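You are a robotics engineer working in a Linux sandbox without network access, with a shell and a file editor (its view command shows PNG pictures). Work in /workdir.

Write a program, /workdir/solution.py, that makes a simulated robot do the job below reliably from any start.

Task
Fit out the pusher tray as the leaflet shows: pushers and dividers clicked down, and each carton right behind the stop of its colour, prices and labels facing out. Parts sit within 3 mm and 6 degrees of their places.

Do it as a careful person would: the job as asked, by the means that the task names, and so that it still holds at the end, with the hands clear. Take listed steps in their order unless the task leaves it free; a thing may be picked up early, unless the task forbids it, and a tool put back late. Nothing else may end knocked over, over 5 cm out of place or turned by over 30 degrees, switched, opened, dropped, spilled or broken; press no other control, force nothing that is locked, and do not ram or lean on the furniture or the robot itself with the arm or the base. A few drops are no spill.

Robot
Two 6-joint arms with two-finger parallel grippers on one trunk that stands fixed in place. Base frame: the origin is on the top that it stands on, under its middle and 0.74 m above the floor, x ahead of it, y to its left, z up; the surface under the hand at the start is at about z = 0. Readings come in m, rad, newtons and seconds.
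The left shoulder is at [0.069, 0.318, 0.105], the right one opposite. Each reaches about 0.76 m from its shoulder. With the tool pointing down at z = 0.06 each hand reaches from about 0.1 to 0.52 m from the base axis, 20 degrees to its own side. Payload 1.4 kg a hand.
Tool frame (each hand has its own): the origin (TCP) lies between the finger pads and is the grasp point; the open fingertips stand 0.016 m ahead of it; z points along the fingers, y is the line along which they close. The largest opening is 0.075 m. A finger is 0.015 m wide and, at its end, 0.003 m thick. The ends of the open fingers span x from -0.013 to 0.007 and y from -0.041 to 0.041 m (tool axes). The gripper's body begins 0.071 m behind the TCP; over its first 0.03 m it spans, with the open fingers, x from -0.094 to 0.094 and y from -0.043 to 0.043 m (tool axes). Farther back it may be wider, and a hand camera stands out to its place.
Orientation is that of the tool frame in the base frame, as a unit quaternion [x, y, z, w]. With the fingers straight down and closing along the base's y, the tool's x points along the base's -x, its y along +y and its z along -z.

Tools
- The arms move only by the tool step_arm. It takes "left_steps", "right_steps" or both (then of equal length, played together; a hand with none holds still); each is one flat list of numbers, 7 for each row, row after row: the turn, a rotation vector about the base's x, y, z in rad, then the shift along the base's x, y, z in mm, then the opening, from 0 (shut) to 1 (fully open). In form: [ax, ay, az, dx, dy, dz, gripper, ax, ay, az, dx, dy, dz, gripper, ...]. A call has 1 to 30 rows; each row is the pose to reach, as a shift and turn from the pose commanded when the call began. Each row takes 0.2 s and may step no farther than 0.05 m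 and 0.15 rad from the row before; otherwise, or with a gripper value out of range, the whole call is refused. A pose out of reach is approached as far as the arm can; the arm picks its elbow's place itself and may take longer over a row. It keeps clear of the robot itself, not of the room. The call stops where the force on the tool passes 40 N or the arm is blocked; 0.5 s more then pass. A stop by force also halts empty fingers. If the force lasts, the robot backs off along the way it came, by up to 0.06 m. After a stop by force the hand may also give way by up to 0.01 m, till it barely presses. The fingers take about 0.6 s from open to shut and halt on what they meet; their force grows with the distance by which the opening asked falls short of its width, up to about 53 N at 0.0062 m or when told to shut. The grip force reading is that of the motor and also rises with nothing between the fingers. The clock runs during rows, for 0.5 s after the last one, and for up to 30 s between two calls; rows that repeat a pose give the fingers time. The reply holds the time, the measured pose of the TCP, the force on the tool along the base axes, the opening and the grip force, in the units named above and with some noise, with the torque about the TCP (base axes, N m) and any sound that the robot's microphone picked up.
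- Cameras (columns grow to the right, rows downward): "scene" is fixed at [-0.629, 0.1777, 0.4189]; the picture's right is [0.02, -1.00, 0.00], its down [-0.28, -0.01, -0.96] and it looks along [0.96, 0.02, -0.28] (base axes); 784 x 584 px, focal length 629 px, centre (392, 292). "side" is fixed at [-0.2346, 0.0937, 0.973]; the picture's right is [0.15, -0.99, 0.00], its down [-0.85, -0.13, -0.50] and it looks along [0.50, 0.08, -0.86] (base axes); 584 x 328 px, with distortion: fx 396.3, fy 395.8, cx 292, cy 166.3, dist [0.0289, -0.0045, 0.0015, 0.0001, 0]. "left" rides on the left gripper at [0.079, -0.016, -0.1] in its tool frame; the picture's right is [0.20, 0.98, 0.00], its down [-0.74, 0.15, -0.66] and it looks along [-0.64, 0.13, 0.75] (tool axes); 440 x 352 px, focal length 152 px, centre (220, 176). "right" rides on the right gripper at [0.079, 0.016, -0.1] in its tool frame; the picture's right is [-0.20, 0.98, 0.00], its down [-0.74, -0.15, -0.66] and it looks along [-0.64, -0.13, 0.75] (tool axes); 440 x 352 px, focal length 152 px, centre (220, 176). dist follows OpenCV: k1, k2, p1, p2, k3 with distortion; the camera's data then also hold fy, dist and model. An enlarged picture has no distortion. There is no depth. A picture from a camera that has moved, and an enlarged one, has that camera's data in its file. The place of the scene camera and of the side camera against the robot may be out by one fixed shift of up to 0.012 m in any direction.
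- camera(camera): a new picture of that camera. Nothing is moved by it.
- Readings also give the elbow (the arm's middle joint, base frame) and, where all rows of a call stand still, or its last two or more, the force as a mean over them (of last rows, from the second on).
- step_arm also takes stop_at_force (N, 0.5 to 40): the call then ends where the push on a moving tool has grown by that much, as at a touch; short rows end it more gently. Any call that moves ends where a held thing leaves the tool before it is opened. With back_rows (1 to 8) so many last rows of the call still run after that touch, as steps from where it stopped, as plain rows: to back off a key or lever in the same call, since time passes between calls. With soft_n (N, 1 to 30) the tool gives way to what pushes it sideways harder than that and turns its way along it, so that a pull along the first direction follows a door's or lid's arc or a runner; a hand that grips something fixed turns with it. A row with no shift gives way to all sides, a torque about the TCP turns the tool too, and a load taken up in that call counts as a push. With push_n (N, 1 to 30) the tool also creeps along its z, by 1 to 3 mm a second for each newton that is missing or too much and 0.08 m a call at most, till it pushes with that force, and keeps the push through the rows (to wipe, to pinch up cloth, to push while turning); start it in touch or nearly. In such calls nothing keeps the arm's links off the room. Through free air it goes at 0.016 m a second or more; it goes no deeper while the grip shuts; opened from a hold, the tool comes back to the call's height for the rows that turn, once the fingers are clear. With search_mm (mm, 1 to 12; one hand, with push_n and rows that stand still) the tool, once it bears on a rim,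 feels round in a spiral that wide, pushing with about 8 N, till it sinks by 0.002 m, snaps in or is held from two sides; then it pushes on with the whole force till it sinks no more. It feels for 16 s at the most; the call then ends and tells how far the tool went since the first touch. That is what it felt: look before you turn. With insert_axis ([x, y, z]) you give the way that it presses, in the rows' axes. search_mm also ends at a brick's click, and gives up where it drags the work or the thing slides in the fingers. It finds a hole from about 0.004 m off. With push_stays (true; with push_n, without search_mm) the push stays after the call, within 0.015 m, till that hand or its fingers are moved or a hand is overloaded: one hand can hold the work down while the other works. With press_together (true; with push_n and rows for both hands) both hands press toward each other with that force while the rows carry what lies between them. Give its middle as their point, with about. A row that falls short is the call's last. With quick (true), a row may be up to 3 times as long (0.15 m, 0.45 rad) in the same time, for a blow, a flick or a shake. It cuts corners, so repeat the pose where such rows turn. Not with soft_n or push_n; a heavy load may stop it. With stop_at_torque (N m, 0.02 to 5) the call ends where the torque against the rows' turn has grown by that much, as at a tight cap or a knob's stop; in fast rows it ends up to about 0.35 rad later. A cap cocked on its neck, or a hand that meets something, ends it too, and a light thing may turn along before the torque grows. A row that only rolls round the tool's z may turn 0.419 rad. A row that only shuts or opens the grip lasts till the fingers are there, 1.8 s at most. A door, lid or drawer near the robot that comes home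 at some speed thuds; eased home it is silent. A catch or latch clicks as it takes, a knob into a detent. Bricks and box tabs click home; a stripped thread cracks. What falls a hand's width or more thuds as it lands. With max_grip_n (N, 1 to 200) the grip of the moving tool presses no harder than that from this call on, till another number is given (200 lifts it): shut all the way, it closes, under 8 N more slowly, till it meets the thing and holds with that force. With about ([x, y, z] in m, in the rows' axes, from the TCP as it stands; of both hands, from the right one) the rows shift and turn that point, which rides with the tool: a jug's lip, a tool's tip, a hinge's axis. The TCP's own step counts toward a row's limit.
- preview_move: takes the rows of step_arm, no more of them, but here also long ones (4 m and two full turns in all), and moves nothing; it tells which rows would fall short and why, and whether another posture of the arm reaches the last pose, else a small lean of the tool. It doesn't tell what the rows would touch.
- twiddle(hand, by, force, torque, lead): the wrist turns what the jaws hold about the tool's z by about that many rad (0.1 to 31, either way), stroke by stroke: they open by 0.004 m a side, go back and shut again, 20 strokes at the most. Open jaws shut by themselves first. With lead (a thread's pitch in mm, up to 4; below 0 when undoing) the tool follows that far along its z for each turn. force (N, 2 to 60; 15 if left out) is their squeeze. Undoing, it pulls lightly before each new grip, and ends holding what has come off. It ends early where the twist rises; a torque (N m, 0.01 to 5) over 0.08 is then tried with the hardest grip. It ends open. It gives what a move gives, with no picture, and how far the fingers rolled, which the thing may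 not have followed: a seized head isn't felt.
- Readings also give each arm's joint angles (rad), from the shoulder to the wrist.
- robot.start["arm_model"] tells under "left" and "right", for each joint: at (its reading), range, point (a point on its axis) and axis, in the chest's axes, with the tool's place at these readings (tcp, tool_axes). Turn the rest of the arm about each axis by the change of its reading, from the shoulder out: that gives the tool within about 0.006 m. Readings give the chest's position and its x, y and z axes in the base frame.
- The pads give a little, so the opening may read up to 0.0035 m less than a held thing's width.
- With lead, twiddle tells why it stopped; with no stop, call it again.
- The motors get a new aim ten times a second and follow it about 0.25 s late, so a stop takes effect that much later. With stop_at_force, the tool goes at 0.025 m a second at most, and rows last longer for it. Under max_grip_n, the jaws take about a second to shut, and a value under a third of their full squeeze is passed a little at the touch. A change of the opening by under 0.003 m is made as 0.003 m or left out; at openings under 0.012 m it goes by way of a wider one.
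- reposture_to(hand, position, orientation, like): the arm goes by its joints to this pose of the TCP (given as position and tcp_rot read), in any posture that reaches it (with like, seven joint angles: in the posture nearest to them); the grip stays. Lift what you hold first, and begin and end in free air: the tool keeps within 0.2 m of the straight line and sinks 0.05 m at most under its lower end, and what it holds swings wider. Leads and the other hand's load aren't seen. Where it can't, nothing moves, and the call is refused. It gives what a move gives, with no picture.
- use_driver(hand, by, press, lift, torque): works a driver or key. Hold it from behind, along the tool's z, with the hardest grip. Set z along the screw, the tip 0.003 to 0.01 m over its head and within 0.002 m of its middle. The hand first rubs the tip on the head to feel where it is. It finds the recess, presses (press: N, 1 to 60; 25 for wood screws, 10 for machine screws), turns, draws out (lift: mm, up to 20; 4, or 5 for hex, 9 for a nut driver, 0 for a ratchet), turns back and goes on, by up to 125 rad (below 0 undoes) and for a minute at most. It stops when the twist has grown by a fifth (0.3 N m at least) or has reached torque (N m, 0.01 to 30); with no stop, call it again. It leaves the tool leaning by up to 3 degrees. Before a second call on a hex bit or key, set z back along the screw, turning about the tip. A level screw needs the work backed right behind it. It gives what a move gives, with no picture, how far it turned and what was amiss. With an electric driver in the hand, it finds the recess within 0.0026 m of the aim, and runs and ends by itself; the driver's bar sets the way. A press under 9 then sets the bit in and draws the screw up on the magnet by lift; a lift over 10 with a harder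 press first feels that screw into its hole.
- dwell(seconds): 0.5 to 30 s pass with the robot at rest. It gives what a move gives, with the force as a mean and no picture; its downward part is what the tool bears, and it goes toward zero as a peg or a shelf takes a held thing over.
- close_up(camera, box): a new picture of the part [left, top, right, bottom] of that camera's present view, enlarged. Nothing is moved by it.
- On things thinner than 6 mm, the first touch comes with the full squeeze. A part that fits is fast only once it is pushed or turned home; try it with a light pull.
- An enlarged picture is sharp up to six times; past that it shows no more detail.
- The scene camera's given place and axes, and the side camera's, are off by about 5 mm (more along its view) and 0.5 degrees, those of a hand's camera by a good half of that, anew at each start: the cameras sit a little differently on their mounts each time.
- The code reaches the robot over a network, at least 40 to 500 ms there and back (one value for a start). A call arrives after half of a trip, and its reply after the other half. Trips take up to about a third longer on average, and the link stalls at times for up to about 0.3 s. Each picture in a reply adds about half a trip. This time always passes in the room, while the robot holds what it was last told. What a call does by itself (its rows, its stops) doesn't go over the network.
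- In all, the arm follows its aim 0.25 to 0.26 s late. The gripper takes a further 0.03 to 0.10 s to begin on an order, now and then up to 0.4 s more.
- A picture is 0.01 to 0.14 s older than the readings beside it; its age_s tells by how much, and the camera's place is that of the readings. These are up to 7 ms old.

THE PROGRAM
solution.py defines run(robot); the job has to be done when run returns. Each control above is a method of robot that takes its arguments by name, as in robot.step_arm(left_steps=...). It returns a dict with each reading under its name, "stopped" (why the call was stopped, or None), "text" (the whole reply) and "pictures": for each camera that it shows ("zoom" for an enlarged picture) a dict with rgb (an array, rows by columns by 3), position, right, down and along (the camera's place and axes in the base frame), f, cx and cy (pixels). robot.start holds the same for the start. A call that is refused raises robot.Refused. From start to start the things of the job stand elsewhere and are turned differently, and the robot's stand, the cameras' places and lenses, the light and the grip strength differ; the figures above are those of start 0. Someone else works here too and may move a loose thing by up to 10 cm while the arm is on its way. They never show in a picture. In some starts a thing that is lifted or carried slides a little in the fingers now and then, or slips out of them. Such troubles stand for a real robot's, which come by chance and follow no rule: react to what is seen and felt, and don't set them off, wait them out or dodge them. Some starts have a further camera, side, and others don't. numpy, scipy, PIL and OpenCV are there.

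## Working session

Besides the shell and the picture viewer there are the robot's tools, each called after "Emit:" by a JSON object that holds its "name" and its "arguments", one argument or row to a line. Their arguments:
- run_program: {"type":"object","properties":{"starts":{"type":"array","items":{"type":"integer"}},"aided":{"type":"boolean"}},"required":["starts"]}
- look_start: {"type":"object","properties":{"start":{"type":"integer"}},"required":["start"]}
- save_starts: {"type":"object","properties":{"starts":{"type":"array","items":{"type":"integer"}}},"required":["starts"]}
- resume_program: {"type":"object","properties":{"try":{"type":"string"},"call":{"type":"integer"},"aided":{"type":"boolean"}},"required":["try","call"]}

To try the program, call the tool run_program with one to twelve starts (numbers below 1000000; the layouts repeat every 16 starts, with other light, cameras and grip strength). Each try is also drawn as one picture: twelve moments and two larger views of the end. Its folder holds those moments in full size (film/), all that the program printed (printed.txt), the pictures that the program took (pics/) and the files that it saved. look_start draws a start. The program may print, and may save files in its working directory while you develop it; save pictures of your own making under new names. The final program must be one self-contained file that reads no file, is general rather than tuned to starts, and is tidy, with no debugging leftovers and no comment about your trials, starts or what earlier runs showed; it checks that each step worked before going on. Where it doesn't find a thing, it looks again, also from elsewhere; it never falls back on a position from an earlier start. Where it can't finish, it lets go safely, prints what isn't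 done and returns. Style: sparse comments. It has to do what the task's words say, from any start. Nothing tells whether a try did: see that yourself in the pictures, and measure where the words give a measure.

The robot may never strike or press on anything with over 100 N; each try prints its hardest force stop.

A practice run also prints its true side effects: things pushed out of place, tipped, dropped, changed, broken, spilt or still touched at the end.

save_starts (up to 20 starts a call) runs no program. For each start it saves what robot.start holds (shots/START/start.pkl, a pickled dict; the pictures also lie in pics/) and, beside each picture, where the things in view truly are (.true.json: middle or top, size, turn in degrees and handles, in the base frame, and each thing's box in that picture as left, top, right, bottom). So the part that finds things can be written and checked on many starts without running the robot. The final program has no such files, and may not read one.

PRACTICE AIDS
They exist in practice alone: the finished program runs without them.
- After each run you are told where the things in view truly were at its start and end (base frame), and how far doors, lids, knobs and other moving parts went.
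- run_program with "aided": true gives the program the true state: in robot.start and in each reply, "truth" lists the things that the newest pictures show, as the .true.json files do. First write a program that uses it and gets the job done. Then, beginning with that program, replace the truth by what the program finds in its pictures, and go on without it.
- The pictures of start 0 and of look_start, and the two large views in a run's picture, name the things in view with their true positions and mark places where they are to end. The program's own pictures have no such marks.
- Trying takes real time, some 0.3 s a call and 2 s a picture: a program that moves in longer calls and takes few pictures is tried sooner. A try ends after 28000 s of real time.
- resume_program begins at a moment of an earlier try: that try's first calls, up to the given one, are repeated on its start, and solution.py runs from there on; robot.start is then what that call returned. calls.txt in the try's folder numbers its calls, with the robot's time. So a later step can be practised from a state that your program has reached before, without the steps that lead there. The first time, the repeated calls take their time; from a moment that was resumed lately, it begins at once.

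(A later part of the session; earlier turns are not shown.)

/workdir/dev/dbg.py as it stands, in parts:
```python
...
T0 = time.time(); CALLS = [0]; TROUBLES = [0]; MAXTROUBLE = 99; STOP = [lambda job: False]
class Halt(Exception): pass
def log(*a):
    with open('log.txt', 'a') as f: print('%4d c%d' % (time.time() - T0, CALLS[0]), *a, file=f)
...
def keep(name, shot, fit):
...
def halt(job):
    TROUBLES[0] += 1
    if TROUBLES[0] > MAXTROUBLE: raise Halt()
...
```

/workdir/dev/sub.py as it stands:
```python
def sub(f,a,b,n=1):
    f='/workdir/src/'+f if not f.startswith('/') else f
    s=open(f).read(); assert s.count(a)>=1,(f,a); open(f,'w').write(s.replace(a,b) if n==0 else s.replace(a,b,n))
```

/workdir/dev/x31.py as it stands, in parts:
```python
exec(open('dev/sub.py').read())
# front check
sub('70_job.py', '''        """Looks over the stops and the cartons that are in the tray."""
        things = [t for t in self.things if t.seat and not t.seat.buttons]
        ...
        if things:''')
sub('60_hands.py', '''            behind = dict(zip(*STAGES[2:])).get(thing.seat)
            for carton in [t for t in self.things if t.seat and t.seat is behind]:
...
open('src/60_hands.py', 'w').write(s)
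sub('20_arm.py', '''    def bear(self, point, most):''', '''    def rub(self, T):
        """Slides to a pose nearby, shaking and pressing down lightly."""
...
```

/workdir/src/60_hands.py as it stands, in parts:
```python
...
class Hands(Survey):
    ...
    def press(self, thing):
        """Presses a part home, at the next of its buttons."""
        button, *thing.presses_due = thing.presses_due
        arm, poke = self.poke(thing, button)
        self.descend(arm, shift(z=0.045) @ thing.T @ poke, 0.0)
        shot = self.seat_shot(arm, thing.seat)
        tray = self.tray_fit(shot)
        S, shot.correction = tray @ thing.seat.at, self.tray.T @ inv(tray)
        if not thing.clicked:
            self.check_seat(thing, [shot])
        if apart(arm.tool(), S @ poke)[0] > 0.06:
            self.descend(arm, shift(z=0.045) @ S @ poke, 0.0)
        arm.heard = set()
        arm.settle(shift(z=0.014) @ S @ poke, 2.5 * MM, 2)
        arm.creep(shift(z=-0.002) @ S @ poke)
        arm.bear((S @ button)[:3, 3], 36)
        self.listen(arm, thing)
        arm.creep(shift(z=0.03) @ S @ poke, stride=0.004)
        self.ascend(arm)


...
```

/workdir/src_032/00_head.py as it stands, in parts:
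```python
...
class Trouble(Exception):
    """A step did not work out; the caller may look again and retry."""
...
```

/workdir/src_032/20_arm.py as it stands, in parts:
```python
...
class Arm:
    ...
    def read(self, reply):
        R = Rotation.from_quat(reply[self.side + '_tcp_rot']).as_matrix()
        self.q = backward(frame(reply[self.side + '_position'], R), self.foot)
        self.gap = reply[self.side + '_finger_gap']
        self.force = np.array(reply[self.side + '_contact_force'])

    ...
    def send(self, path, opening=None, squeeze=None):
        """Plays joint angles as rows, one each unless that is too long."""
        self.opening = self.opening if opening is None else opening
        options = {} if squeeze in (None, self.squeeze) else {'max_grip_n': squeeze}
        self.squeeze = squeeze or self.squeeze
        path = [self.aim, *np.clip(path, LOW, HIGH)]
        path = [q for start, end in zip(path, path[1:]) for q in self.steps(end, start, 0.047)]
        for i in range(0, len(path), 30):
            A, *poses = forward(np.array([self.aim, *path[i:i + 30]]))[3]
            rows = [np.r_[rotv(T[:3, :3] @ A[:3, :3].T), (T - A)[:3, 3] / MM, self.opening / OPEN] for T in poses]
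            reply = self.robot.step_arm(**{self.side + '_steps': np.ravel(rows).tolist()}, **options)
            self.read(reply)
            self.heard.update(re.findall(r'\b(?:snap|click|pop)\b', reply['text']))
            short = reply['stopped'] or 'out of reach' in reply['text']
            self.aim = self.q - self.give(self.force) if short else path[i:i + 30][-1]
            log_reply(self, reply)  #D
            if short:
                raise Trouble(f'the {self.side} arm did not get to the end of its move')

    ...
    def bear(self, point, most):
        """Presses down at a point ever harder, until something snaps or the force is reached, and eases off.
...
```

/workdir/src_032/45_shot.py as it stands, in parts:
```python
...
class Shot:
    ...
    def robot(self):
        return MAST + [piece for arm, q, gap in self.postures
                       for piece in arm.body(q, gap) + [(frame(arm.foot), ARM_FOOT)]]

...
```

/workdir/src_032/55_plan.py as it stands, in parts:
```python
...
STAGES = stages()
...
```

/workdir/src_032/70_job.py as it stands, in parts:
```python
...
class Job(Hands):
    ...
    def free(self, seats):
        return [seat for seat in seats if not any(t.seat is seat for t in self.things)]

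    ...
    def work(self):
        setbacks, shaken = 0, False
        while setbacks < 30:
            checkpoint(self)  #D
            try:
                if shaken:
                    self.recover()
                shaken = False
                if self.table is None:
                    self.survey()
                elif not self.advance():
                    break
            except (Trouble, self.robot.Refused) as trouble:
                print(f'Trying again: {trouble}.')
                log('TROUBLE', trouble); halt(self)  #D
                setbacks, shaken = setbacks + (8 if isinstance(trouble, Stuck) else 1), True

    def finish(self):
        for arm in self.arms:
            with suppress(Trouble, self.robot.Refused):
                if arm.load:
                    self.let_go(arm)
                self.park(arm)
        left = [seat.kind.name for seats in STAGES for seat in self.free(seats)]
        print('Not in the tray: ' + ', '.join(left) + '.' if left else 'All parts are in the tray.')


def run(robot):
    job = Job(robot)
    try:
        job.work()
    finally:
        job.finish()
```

```bash
cd /workdir; python - <<'E'
exec(open('dev/sub.py').read())
sub('60_hands.py',"arm.bear((S @ button)[:3, 3], 36)","arm.bear((S @ button)[:3, 3], 39)")
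sub('20_arm.py',"""                raise Trouble(f'the {self.side} arm did not get to the end of its move')""","""                raise Trouble(f'the {self.side} arm stopped short' + (f" ({reply['stopped']})" if reply['stopped'] else ''))""")
E
for a in "028_start71 161" "028_start71 375" "028_start71 531" "028_start76 637" "028_start79 734"; do python dev/t85.py $a 2>&1 | tail -4 | cut -c1-170; done; cat src/00_head.py src/45_shot.py; sed -n 70,232p src/55_plan.py
```

```text
   height [4.  2.5 4.3 2.8 4.2 4.1 4.3 4.2 2.6 2.5 2.7 2.7] [ 0.4 -1.8  3.4] [-1.  -1.9  2.3] set()
   height [-1.1 -1.1 -1.1 -1.1 -1.1 -1.1 -1.1 -1.1 -1.1 -1.1 -1.1 -1.1] [-0.3 -1.1 -1.1] [-1.  -1.9  2.3] set()
   bear 9.0 [-10.4 -10.  -33.1] [ 0.   3.1  1.7  0.6 -0.  -0.1] [-1.  -1.9  2.3] set()
   bear 13.5 [-16.1 -16.  -48.1] [-0.1  4.6  2.6  1.1 -0.1  0.1] [-1.  -1.9  2.3] set()
   bear 27.0 [-42.6  23.3 -46.5] [-0.1  5.8  5.   2.7  0.   0. ] [-1.4  0.5 -2.5] set()
   bear 31.5 [-50.6  28.4 -52.8] [0.  6.7 5.9 3.2 0.1 0. ] [-1.4  0.5 -2.5] set()
   bear 36.0 [-57.8  32.5 -59. ] [ 0.   7.7  6.7  3.5  0.  -0. ] [-1.4  0.5 -2.5] set()
   bear 40.5 [-65.8  36.6 -64.3] [-0.1  8.6  7.5  4.   0.   0. ] [-1.4  0.5 -2.5] set()
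   lower -1 [-0.3  0.2 -1.2] [0.  0.1 0.1] [-0.8  0.2 -2.1] set()
   bear 9.0 [ -4.1  -1.4 -17.3] [-0.   2.   1.3 -1.8  1.4  0. ] [-0.8  0.2 -2.1] set()
   bear 13.5 [ -6.1  -2.1 -25.1] [ 0.   2.9  2.  -2.8  2.2  0. ] [-0.8  0.2 -2.1] set()
   bear 18.0 [ -8.8  -1.8 -33.7] [-0.   3.8  2.8 -3.7  2.8  0. ] [-0.8  0.2 -2.1] set()
divider 13.983047715118353 l[11,3,26 w52 t90]air r[0,-29,41 w3 t30]table l[0,27,42 w3 t15]
   settle 0 [-0.9 -0.4 -0.2 -0.1 -0.1  0.1] 1.0
   creep [-0.3  0.3 -0.4] [ 0.   0.1 -0. ] [-2.7  0.6 -1.9]
   tips -6.8767326469934105 6.861049897483769
   creep [ 0.3 -0.  -0.3] [ 0. -0. -0.] [-0.8  1.7 -1.1]
   settle 0 [ 0.2  0.   0.3 -0.   0.  -0. ] 0.3
   snug [0.  2.5 2. ] [-0.1  2.4  1.7 -0.1  0.1  0.1] [-0.8  1.7 -1.1]
   snug [ 0.1 -1.7  1.9] [-0.3 -2.1  1.7 -0.1  0.1 -0.1] [-0.8  1.7 -1.1]
"""Fits out the pusher tray: pushers, dividers, lane stops, then cartons."""
import heapq
import itertools
import re
from contextlib import suppress
from functools import cached_property, lru_cache

import cv2
import numpy as np
from scipy.linalg import block_diag
from scipy.sparse.csgraph import dijkstra
from scipy.spatial import ConvexHull, cKDTree
from scipy.spatial.distance import cdist
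from scipy.spatial.transform import Rotation

PI = np.pi
MM = 0.001
DEG = PI / 180
UP = np.array([0.0, 0.0, 1.0])
inv = np.linalg.inv


class Trouble(Exception):
    """A step did not work out; the caller may look again and retry."""


class Stuck(Trouble):
    """No part can be moved as things are believed to stand."""


class NoWay(Trouble):
    """No collision-free route was found; nothing has moved."""


# ---------------------------------------------------------------- frames

def rotm(w):
    return cv2.Rodrigues(np.asarray(w, float))[0]


def rotv(R):
    return Rotation.from_matrix(R).as_rotvec()


def frame(p=(0, 0, 0), R=None):
    T = np.eye(4)
    T[:3, 3] = p
    if R is not None:
        T[:3, :3] = R
    return T


def shift(x=0.0, y=0.0, z=0.0):
    return frame((x, y, z))


def turn(x=0.0, y=0.0, z=0.0):
    return frame(R=rotm((x, y, z)))


def flat(x, y, yaw, z=0.0):
    return frame((x, y, z), rotm((0, 0, yaw)))


def place(T, P):
    return np.asarray(P) @ T[:3, :3].T + T[:3, 3]


def carried(poses, P):
    return P @ poses[..., :3, :3].swapaxes(-1, -2) + poses[..., None, :3, 3]


def shifted(poses, d):
    poses = poses + np.zeros(np.shape(d)[:-1] + (1, 1))
    poses[..., :3, 3] += d
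    return poses


def nudge(d):
    return frame(d[:3], rotm(d[3:]))


def offset(A, B):
    """Shift and turn that lead from A to B, in A's axes."""
    D = inv(A) @ B
    return np.r_[D[:3, 3], rotv(D[:3, :3])]


def apart(A, B):
    d = offset(A, B)
    return np.linalg.norm(d[:3]), np.linalg.norm(d[3:])


def blend(A, B, t):
    w = rotv(B[:3, :3] @ A[:3, :3].T)
    return frame(A[:3, 3] + t * (B[:3, 3] - A[:3, 3]), rotm(t * w) @ A[:3, :3])


def yaw_of(T):
    return np.arctan2(-T[0, 1], T[1, 1])


def unit(v):
    return v / (np.linalg.norm(v, axis=-1, keepdims=True) + 1e-12)


# ---------------------------------------------------------------- looking

class Shot:
    """The pictures that a hand camera took from one place."""

    def __init__(self, arm, other, data):
        self.arm, self.q = arm, backward(camera_pose(data) @ inv(arm.mount), arm.foot)
        self.postures = [(arm, self.q, arm.gap), (other, other.q, other.gap)]
        self.effect = effect(lambda trim: arm.camera(self.q, trim), arm.trim)
        arm.tables.append(table_colour(data['rgb']))
        self.wide = Picture(data, np.median(arm.tables[:30], axis=0))
        self.pictures, self.correction = [self.wide], np.eye(4)

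    @property
    def C(self):
        return self.correction @ self.arm.camera(self.q)

    def robot(self):
        return MAST + [piece for arm, q, gap in self.postures
                       for piece in arm.body(q, gap) + [(frame(arm.foot), ARM_FOOT)]]

    def views(self, others):
        C, others = self.C, others + self.robot()
        return [(pic, C, others) for pic in self.pictures]

    def detail(self, P, scene):
        """For each point the picture that shows it best, its place there and the pixels to a metre (0 if hidden)."""
        C = self.C
        X = place(inv(C), P)
        far = np.linalg.norm(X, axis=1)
        f = np.array([pic.f * pic.shows(X) for pic in self.pictures])
        best, fine = f.argmax(0), f.max(0) / far
        i = np.flatnonzero(fine)
        fine[i] *= cast(scene + self.robot(), C[:3, 3], unit(P[i] - C[:3, 3]))[0] > far[i] - 4 * MM
        return best, np.array([pic.pixel(X) for pic in self.pictures])[best, np.arange(len(P))], fine

    def enlarge(self, middle, size):
        corner = np.clip(middle - size / 2, 0, self.wide.size - size)
        reply = self.arm.robot.close_up(camera=self.arm.side, box=np.r_[corner, corner + size].astype(int).tolist())
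        self.pictures.append(Picture(reply['pictures']['zoom'], self.wide.table))

    def enlarge_on(self, P):
        X = place(inv(self.C), P)
        uv = self.wide.pixel(X[self.wide.shows(X)])
        if len(uv):
            share = max(((np.ptp(uv, axis=0) + 30) / self.wide.size).max(), 0.17)
            if share < 0.75:
                self.enlarge((uv.min(0) + uv.max(0)) / 2, share * self.wide.size)


def lookouts(arm):
    """Postures with the camera looking down from above all that stands on the table."""
    Q = np.random.default_rng(0).uniform((-2.4, -0.9, 0.7, 0.7, 1.0, -1.9), (2.7, 0.9, 2.4, 1.45, 2.14, 1.9), (9000, 6))
    hand = arm.hand(arm.tool(Q), OPEN)
    return Q[(lowest(hand) > 0.13) & (hand[0][0][:, 2, 2] < -0.55)]


def sharpness(C, P):
    """How well cameras at C would show the points, from 0 to 1, if nothing stood between."""
    X = carried(inv(C), P)
    far = np.linalg.norm(X, axis=-1)
    u, v = X[..., 0] / X[..., 2], X[..., 1] / X[..., 2]
    inside = (X[..., 2] > 0) & (np.abs(u) < 1.25) & (v > -1.05) & (v < -0.12)
    steep = (C[..., 2, 3:] - P[:, 2]) / far
    return inside * np.minimum(1, 0.3 / far) ** 2 * ((steep - 0.35) / 0.3).clip(0, 1)


    A hold is an arm with a grasp. The goals are seats, or poses on the table."""

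    def __init__(self, world, thing, goals):
        self.world, self.thing, self.goals = world, thing, goals
        self.grasps = thing.kind.grasps + ([thing.grasp] if thing.arm else [])
        self.G, self.opening, self.parting, self.cost = (
            np.array([getattr(g, name) for g in self.grasps]) for name in ('G', 'opening', 'parting', 'cost'))
        self.grace = np.array([bool(thing.arm) and g is thing.grasp for g in self.grasps])
        self.holds = list(itertools.product(world.arms, self.grasps))
        self.spaces = {arm: world.space(arm, thing, parked=True) for arm in world.arms}
        self.checked = set()

    def penalty(self, step):
        """What earlier failures of a step add to the cost of each hold."""
        total = np.zeros((2, len(self.grasps)))
        for arm, grasp, failed in self.thing.failures:
            D = inv(grasp.G) @ self.G
            alike = (np.linalg.norm(D[:, :3, 3], axis=1) < 0.012) & (D.trace(0, 1, 2) > 3.96)
            total[self.world.arms.index(arm)] += 2.5 * alike * (failed == step)
        return total.ravel()

    def tightness(self, arm, Q, gap, cost, least, ample):
        """Adds to the costs for postures that come close to something."""
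        i = np.flatnonzero(np.isfinite(cost))
        if len(i):
            clear = self.spaces[arm].clearance(Q[:, i].reshape(-1, 6), np.tile(gap[i], len(Q)), True)
            clear = clear.reshape(len(Q), -1).min(0) + 2 * MM * self.grace[i]
            cost[i] += np.where(clear > least, 4 * (1 - clear / ample).clip(0) ** 2, np.inf)
        return cost

    def on_table(self, arm, X, skew=0.0, k=slice(None)):
        T, way, fine = levelled(X @ self.G[k], widened(self.opening[k], skew), skew)
        low, near, high = (shifted(T, d) for d in (0.003 * way, 0.03 * way, 0.03 * way + 0.04 * UP))
        Q = np.array([arm.joints(low), arm.joints(near), arm.leaning(high, high[..., :3, 3])])
        return Q, np.where(fine, strain(arm, Q) + self.cost[k] + 4 * (1 - way[..., 2]), np.inf)

    def in_air(self, arm, X, k=slice(None)):
        Q = np.array([arm.joints(X @ self.G[k] @ shift(z=-back)) for back in (0, 0.03, 0.07)])
        margin = slack(Q).min(0)
        cost = 2 * (1 - margin / 0.3).clip(0) ** 2 + 0.5 * (1 + (X @ self.G[k])[..., 2, 2])
        return Q, np.where(margin > 0.08, cost + self.cost[k], np.inf)

    def table_cost(self, arm, X, skew=0.0):
        Q, cost = self.on_table(arm, X, skew)
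        return self.tightness(arm, Q, widened(self.opening, skew), cost + abs(skew) * 4, 2 * MM, 15 * MM)

    @cached_property
    def picks(self):
        """What it costs to pick the thing up with each hold, and the skew for it. A standing divider gives way."""
        X = self.thing.T
        skews = np.array([0, -12, 12, -24, 24, -36, 36] if self.thing.kind is DIVIDER_KIND and X[2, 2] > 0.98 else [0]) * DEG
        cost = np.array([np.concatenate([self.table_cost(arm, X, skew) for arm in self.world.arms]) for skew in skews])
        return cost.min(0) + self.penalty('pick'), skews[cost.argmin(0)]

    def seat_cost(self, arm, S, seat, flip):
        G = flip @ self.G
        Q = np.array([seat.posture(arm, S, E, G) for E in seat.path])
        fine = levelled(S @ G, self.parting)[2] & self.thing.kind.spared(self.grasps)
        cost = np.where(fine, strain(arm, Q, 0.02 * self.grace) + self.cost, np.inf)
        return self.tightness(arm, Q, self.parting, cost, 0.5 * MM, 8 * MM)

    @cached_property
    def ends(self):
        """The ways to finish as (the thing's pose, how), and what each costs with each hold."""
        kind, ends, costs = self.thing.kind, [], []
        for goal in self.goals:
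            for F in kind.flips[:2 if kind is DIVIDER_KIND else 1]:
                seat = isinstance(goal, Seat)
                X = self.world.tray.T @ goal.at if seat else goal
                ends.append((X @ F, goal if seat else 'table'))
                costs.append(np.concatenate([self.seat_cost(arm, X, goal, F) if seat else self.table_cost(arm, X @ F)
                                             for arm in self.world.arms]) + self.penalty(ends[-1][1]))
        return ends, np.array(costs)

    @cached_property
    def stations(self):
        """Poses for a change of grasp, whether each is in the air, and what each costs with each hold."""
        world, rng = self.world, np.random.default_rng(len(self.thing.failures))
        spots = world.free_spots(self.thing, 300) if self.thing.kind not in STOP_KINDS.values() else np.zeros((0, 4, 4))
        P = rng.uniform((0.14, -0.15, 0.17), (0.42, 0.2, 0.34), (3000, 3))
        P = P[np.min([shape.distance(place(inv(T), P)) for T, shape in world.fixtures()], axis=0) > 0.12][:1200]
        air = np.array([frame(p, R) for p, R in zip(P, Rotation.random(len(P), rng).as_matrix())])
        air = air @ frame(-self.thing.shape.middle)
        cost = [np.vstack([way(arm, X)[1] + toll for way, poses, toll in ((self.on_table, spots, 1.5), (self.in_air, air, 3))
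                           for X in np.array_split(poses[:, None], 80)]) for arm in world.arms]
        aloft = np.arange(len(cost[0])) >= len(spots)
        penalty = np.where(aloft[:, None], self.penalty('air'), self.penalty('table'))
        return np.concatenate([spots, air]), aloft, np.hstack(cost) + penalty

    def fellows(self, n):
        """The holds that can take the thing from hold n in the air."""
        arm, grasp = self.holds[n]
        other = self.world.other(arm)
        if arm not in grasp.mates:
            count, hand = len(self.thing.kind.grasps), arm.hand(grasp.G, grasp.parting)
            grasp.mates[arm] = room(other.hand(self.G[:count], self.opening[:count]), hand, 3) > 7 * MM
        mates = np.append(grasp.mates[arm], False)[:len(self.grasps)]
        return np.concatenate([mates & (a is other) for a in self.world.arms])

    def posture(self, s, n):
        X, aloft, _ = self.stations
        arm, grasp = self.holds[n]
        return (self.in_air if aloft[s] else self.on_table)(arm, X[s], k=n % len(self.grasps))[0], grasp.opening

    def works(self, s, n, m):
        """Checks a change from hold n to hold m; what fails is struck from the costs."""
        _, aloft, cost = self.stations
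        for k in (n, m):
            if (s, k) not in self.checked and cost[s, k] < np.inf:
                self.checked.add((s, k))
                if self.spaces[self.holds[k][0]].clearance(*self.posture(s, k), True).min() < 0.016:
                    cost[s, k] = np.inf
            if cost[s, k] == np.inf:
                return False
        for j, k in ((n, m), (m, n)) if aloft[s] else ():
            (Q, gap), other = self.posture(s, k), self.holds[k][0]
            if Space(self.holds[j][0], other.body(Q[0], gap)).clearance(*self.posture(s, j)).min() < 4 * MM:
                cost[s, m] = np.inf
                return False
        return True

    def search(self, most=np.inf):
        """The plan's cost and its steps as (arm, grasp, pose at which it ends, how), or None."""
        thing, (ends, finish) = self.thing, self.ends
        if thing.arm:
            begin = np.array([0 if hold == (thing.arm, thing.grasp) else np.inf for hold in self.holds])
        else:
            begin = self.picks[0]
        last = finish.min(0)
        guess = np.minimum(last, last.min() + 3)
        heap = sorted((c + guess[n], c, n, -1, -1) for n, c in enumerate(begin) if c + guess[n] < np.inf)
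        reached, checks = {}, 0

        def offer(n, targets):
            _, aloft, cost = self.stations
            s = np.flatnonzero(cost[:, n] < np.inf)
            total = cost[s, n, None] + cost[np.ix_(s, targets)]
            total[np.ix_(aloft[s], ~self.fellows(n)[targets])] = np.inf
            for k in np.flatnonzero(total.min(0, initial=np.inf) < np.inf):
                c = reached[n][0] + total[:, k].min()
                heapq.heappush(heap, (c + guess[targets[k]], c, targets[k], n, s[total[:, k].argmin()]))

        while heap and heap[0][0] < most and checks < 600:
            _, c, m, n, s = heapq.heappop(heap)
            if m == DONE:
                steps = [(*self.holds[n], *ends[finish[:, n].argmin()])]
                while reached[n][1] >= 0:
                    _, n, s = reached[n]
                    steps.insert(0, (*self.holds[n], self.stations[0][s], 'air' if self.stations[1][s] else 'table'))
                return c, steps, 0.0 if thing.arm else self.picks[1][n]
            if m == ONWARD:
                offer(n, [k for k in range(len(self.holds)) if k not in reached])
            elif m not in reached:
                checks += n >= 0
                if n >= 0 and not self.works(s, n, m):
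                    offer(n, [m])
                    continue
                reached[m] = c, n, s
                heapq.heappush(heap, (c + last[m], c + last[m], DONE, m, -1))
                heapq.heappush(heap, (c + last.min() + 3, c, ONWARD, m, -1))
        return None
```

```bash
cd /workdir; python - <<'E'
exec(open('dev/sub.py').read())
sub('70_job.py',"""            except (Trouble, self.robot.Refused) as trouble:
""","""            except Exception as trouble:
""")
sub('70_job.py',"""                log('TROUBLE', trouble); halt(self)  #D
""","""                log('TROUBLE', trouble, '' if isinstance(trouble, Trouble) else __import__('traceback').format_exc()); halt(self)  #D
""")
sub('70_job.py',"""        left = [seat.kind.name for seats in STAGES for seat in self.free(seats)]
        print('Not in the tray: ' + ', '.join(left) + '.' if left else 'All parts are in the tray.')
""","""        done = [t.seat for t in self.things if t.seat and (t.clicked or not t.seat.buttons)]
        left = [seat.kind.name for seats in STAGES for seat in seats if seat not in done]
        print('Not fitted: ' + ', '.join(left) + '.' if left else 'All parts are fitted.')
""")
sub('70_job.py',"""    try:
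        job.work()
    finally:
        job.finish()""","""    job.work()
    job.finish()""")
E
sed -i 's/^class Halt(Exception)/class Halt(BaseException)/' dev/dbg.py
cat > dev/f.sh <<'E'
#!/bin/bash
# final build to $1
cd /workdir; cat src/*.py | grep -v '#D$' > $1; python3 -c "import ast;ast.parse(open('$1').read())" && python3 dev/names.py $1; wc -l $1; awk 'length>130{print FILENAME": "FNR": "length}' $1; grep -n "log(\|keep(\|checkpoint\|#D" $1
E
chmod +x dev/f.sh; dev/f.sh final.py; python -m pyflakes final.py 2>&1 | head; python -m pycodestyle --max-line-length=130 final.py 2>&1 | head; awk '{l=length; if(l>120)n++} END{print n}' final.py; dev/b.sh "MAXTROUBLE=9"
```

```text
undefined {} attrs {'PROBES', 'RIM', 'CELL', 'WEIGHTS', 'SWING', 'RUBS'}
unused []
2539 final.py
final.py: 853: 133
final.py: 1536: 131
537:    r, g, b = np.moveaxis(np.log(rgb + 4), -1, 0)
538:    light, warm, red = g - np.log(TABLE[1]), g - b, r - g
547:    warm, red = np.log(c[:, 1] / c[:, 2]), np.log(c[:, 0] / c[:, 1])
619:        depth, rgb = depth.reshape(3, -1), np.log(rgb + 10).reshape(3, -1, 3)
641:        tint = (np.log(colour[:, 2:] / colour[:, :-2]) * unit(hue)[:, None]).sum(2) * (vivid > 0.08)
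python3.13: No module named pyflakes
python3.13: No module named pycodestyle
29
undefined {} attrs {'SWING', 'PROBES', 'RUBS', 'WEIGHTS', 'CELL', 'RIM'}
unused ['squeezes', 'persistent_id', 'persistent_load']
2676 solution.py
```

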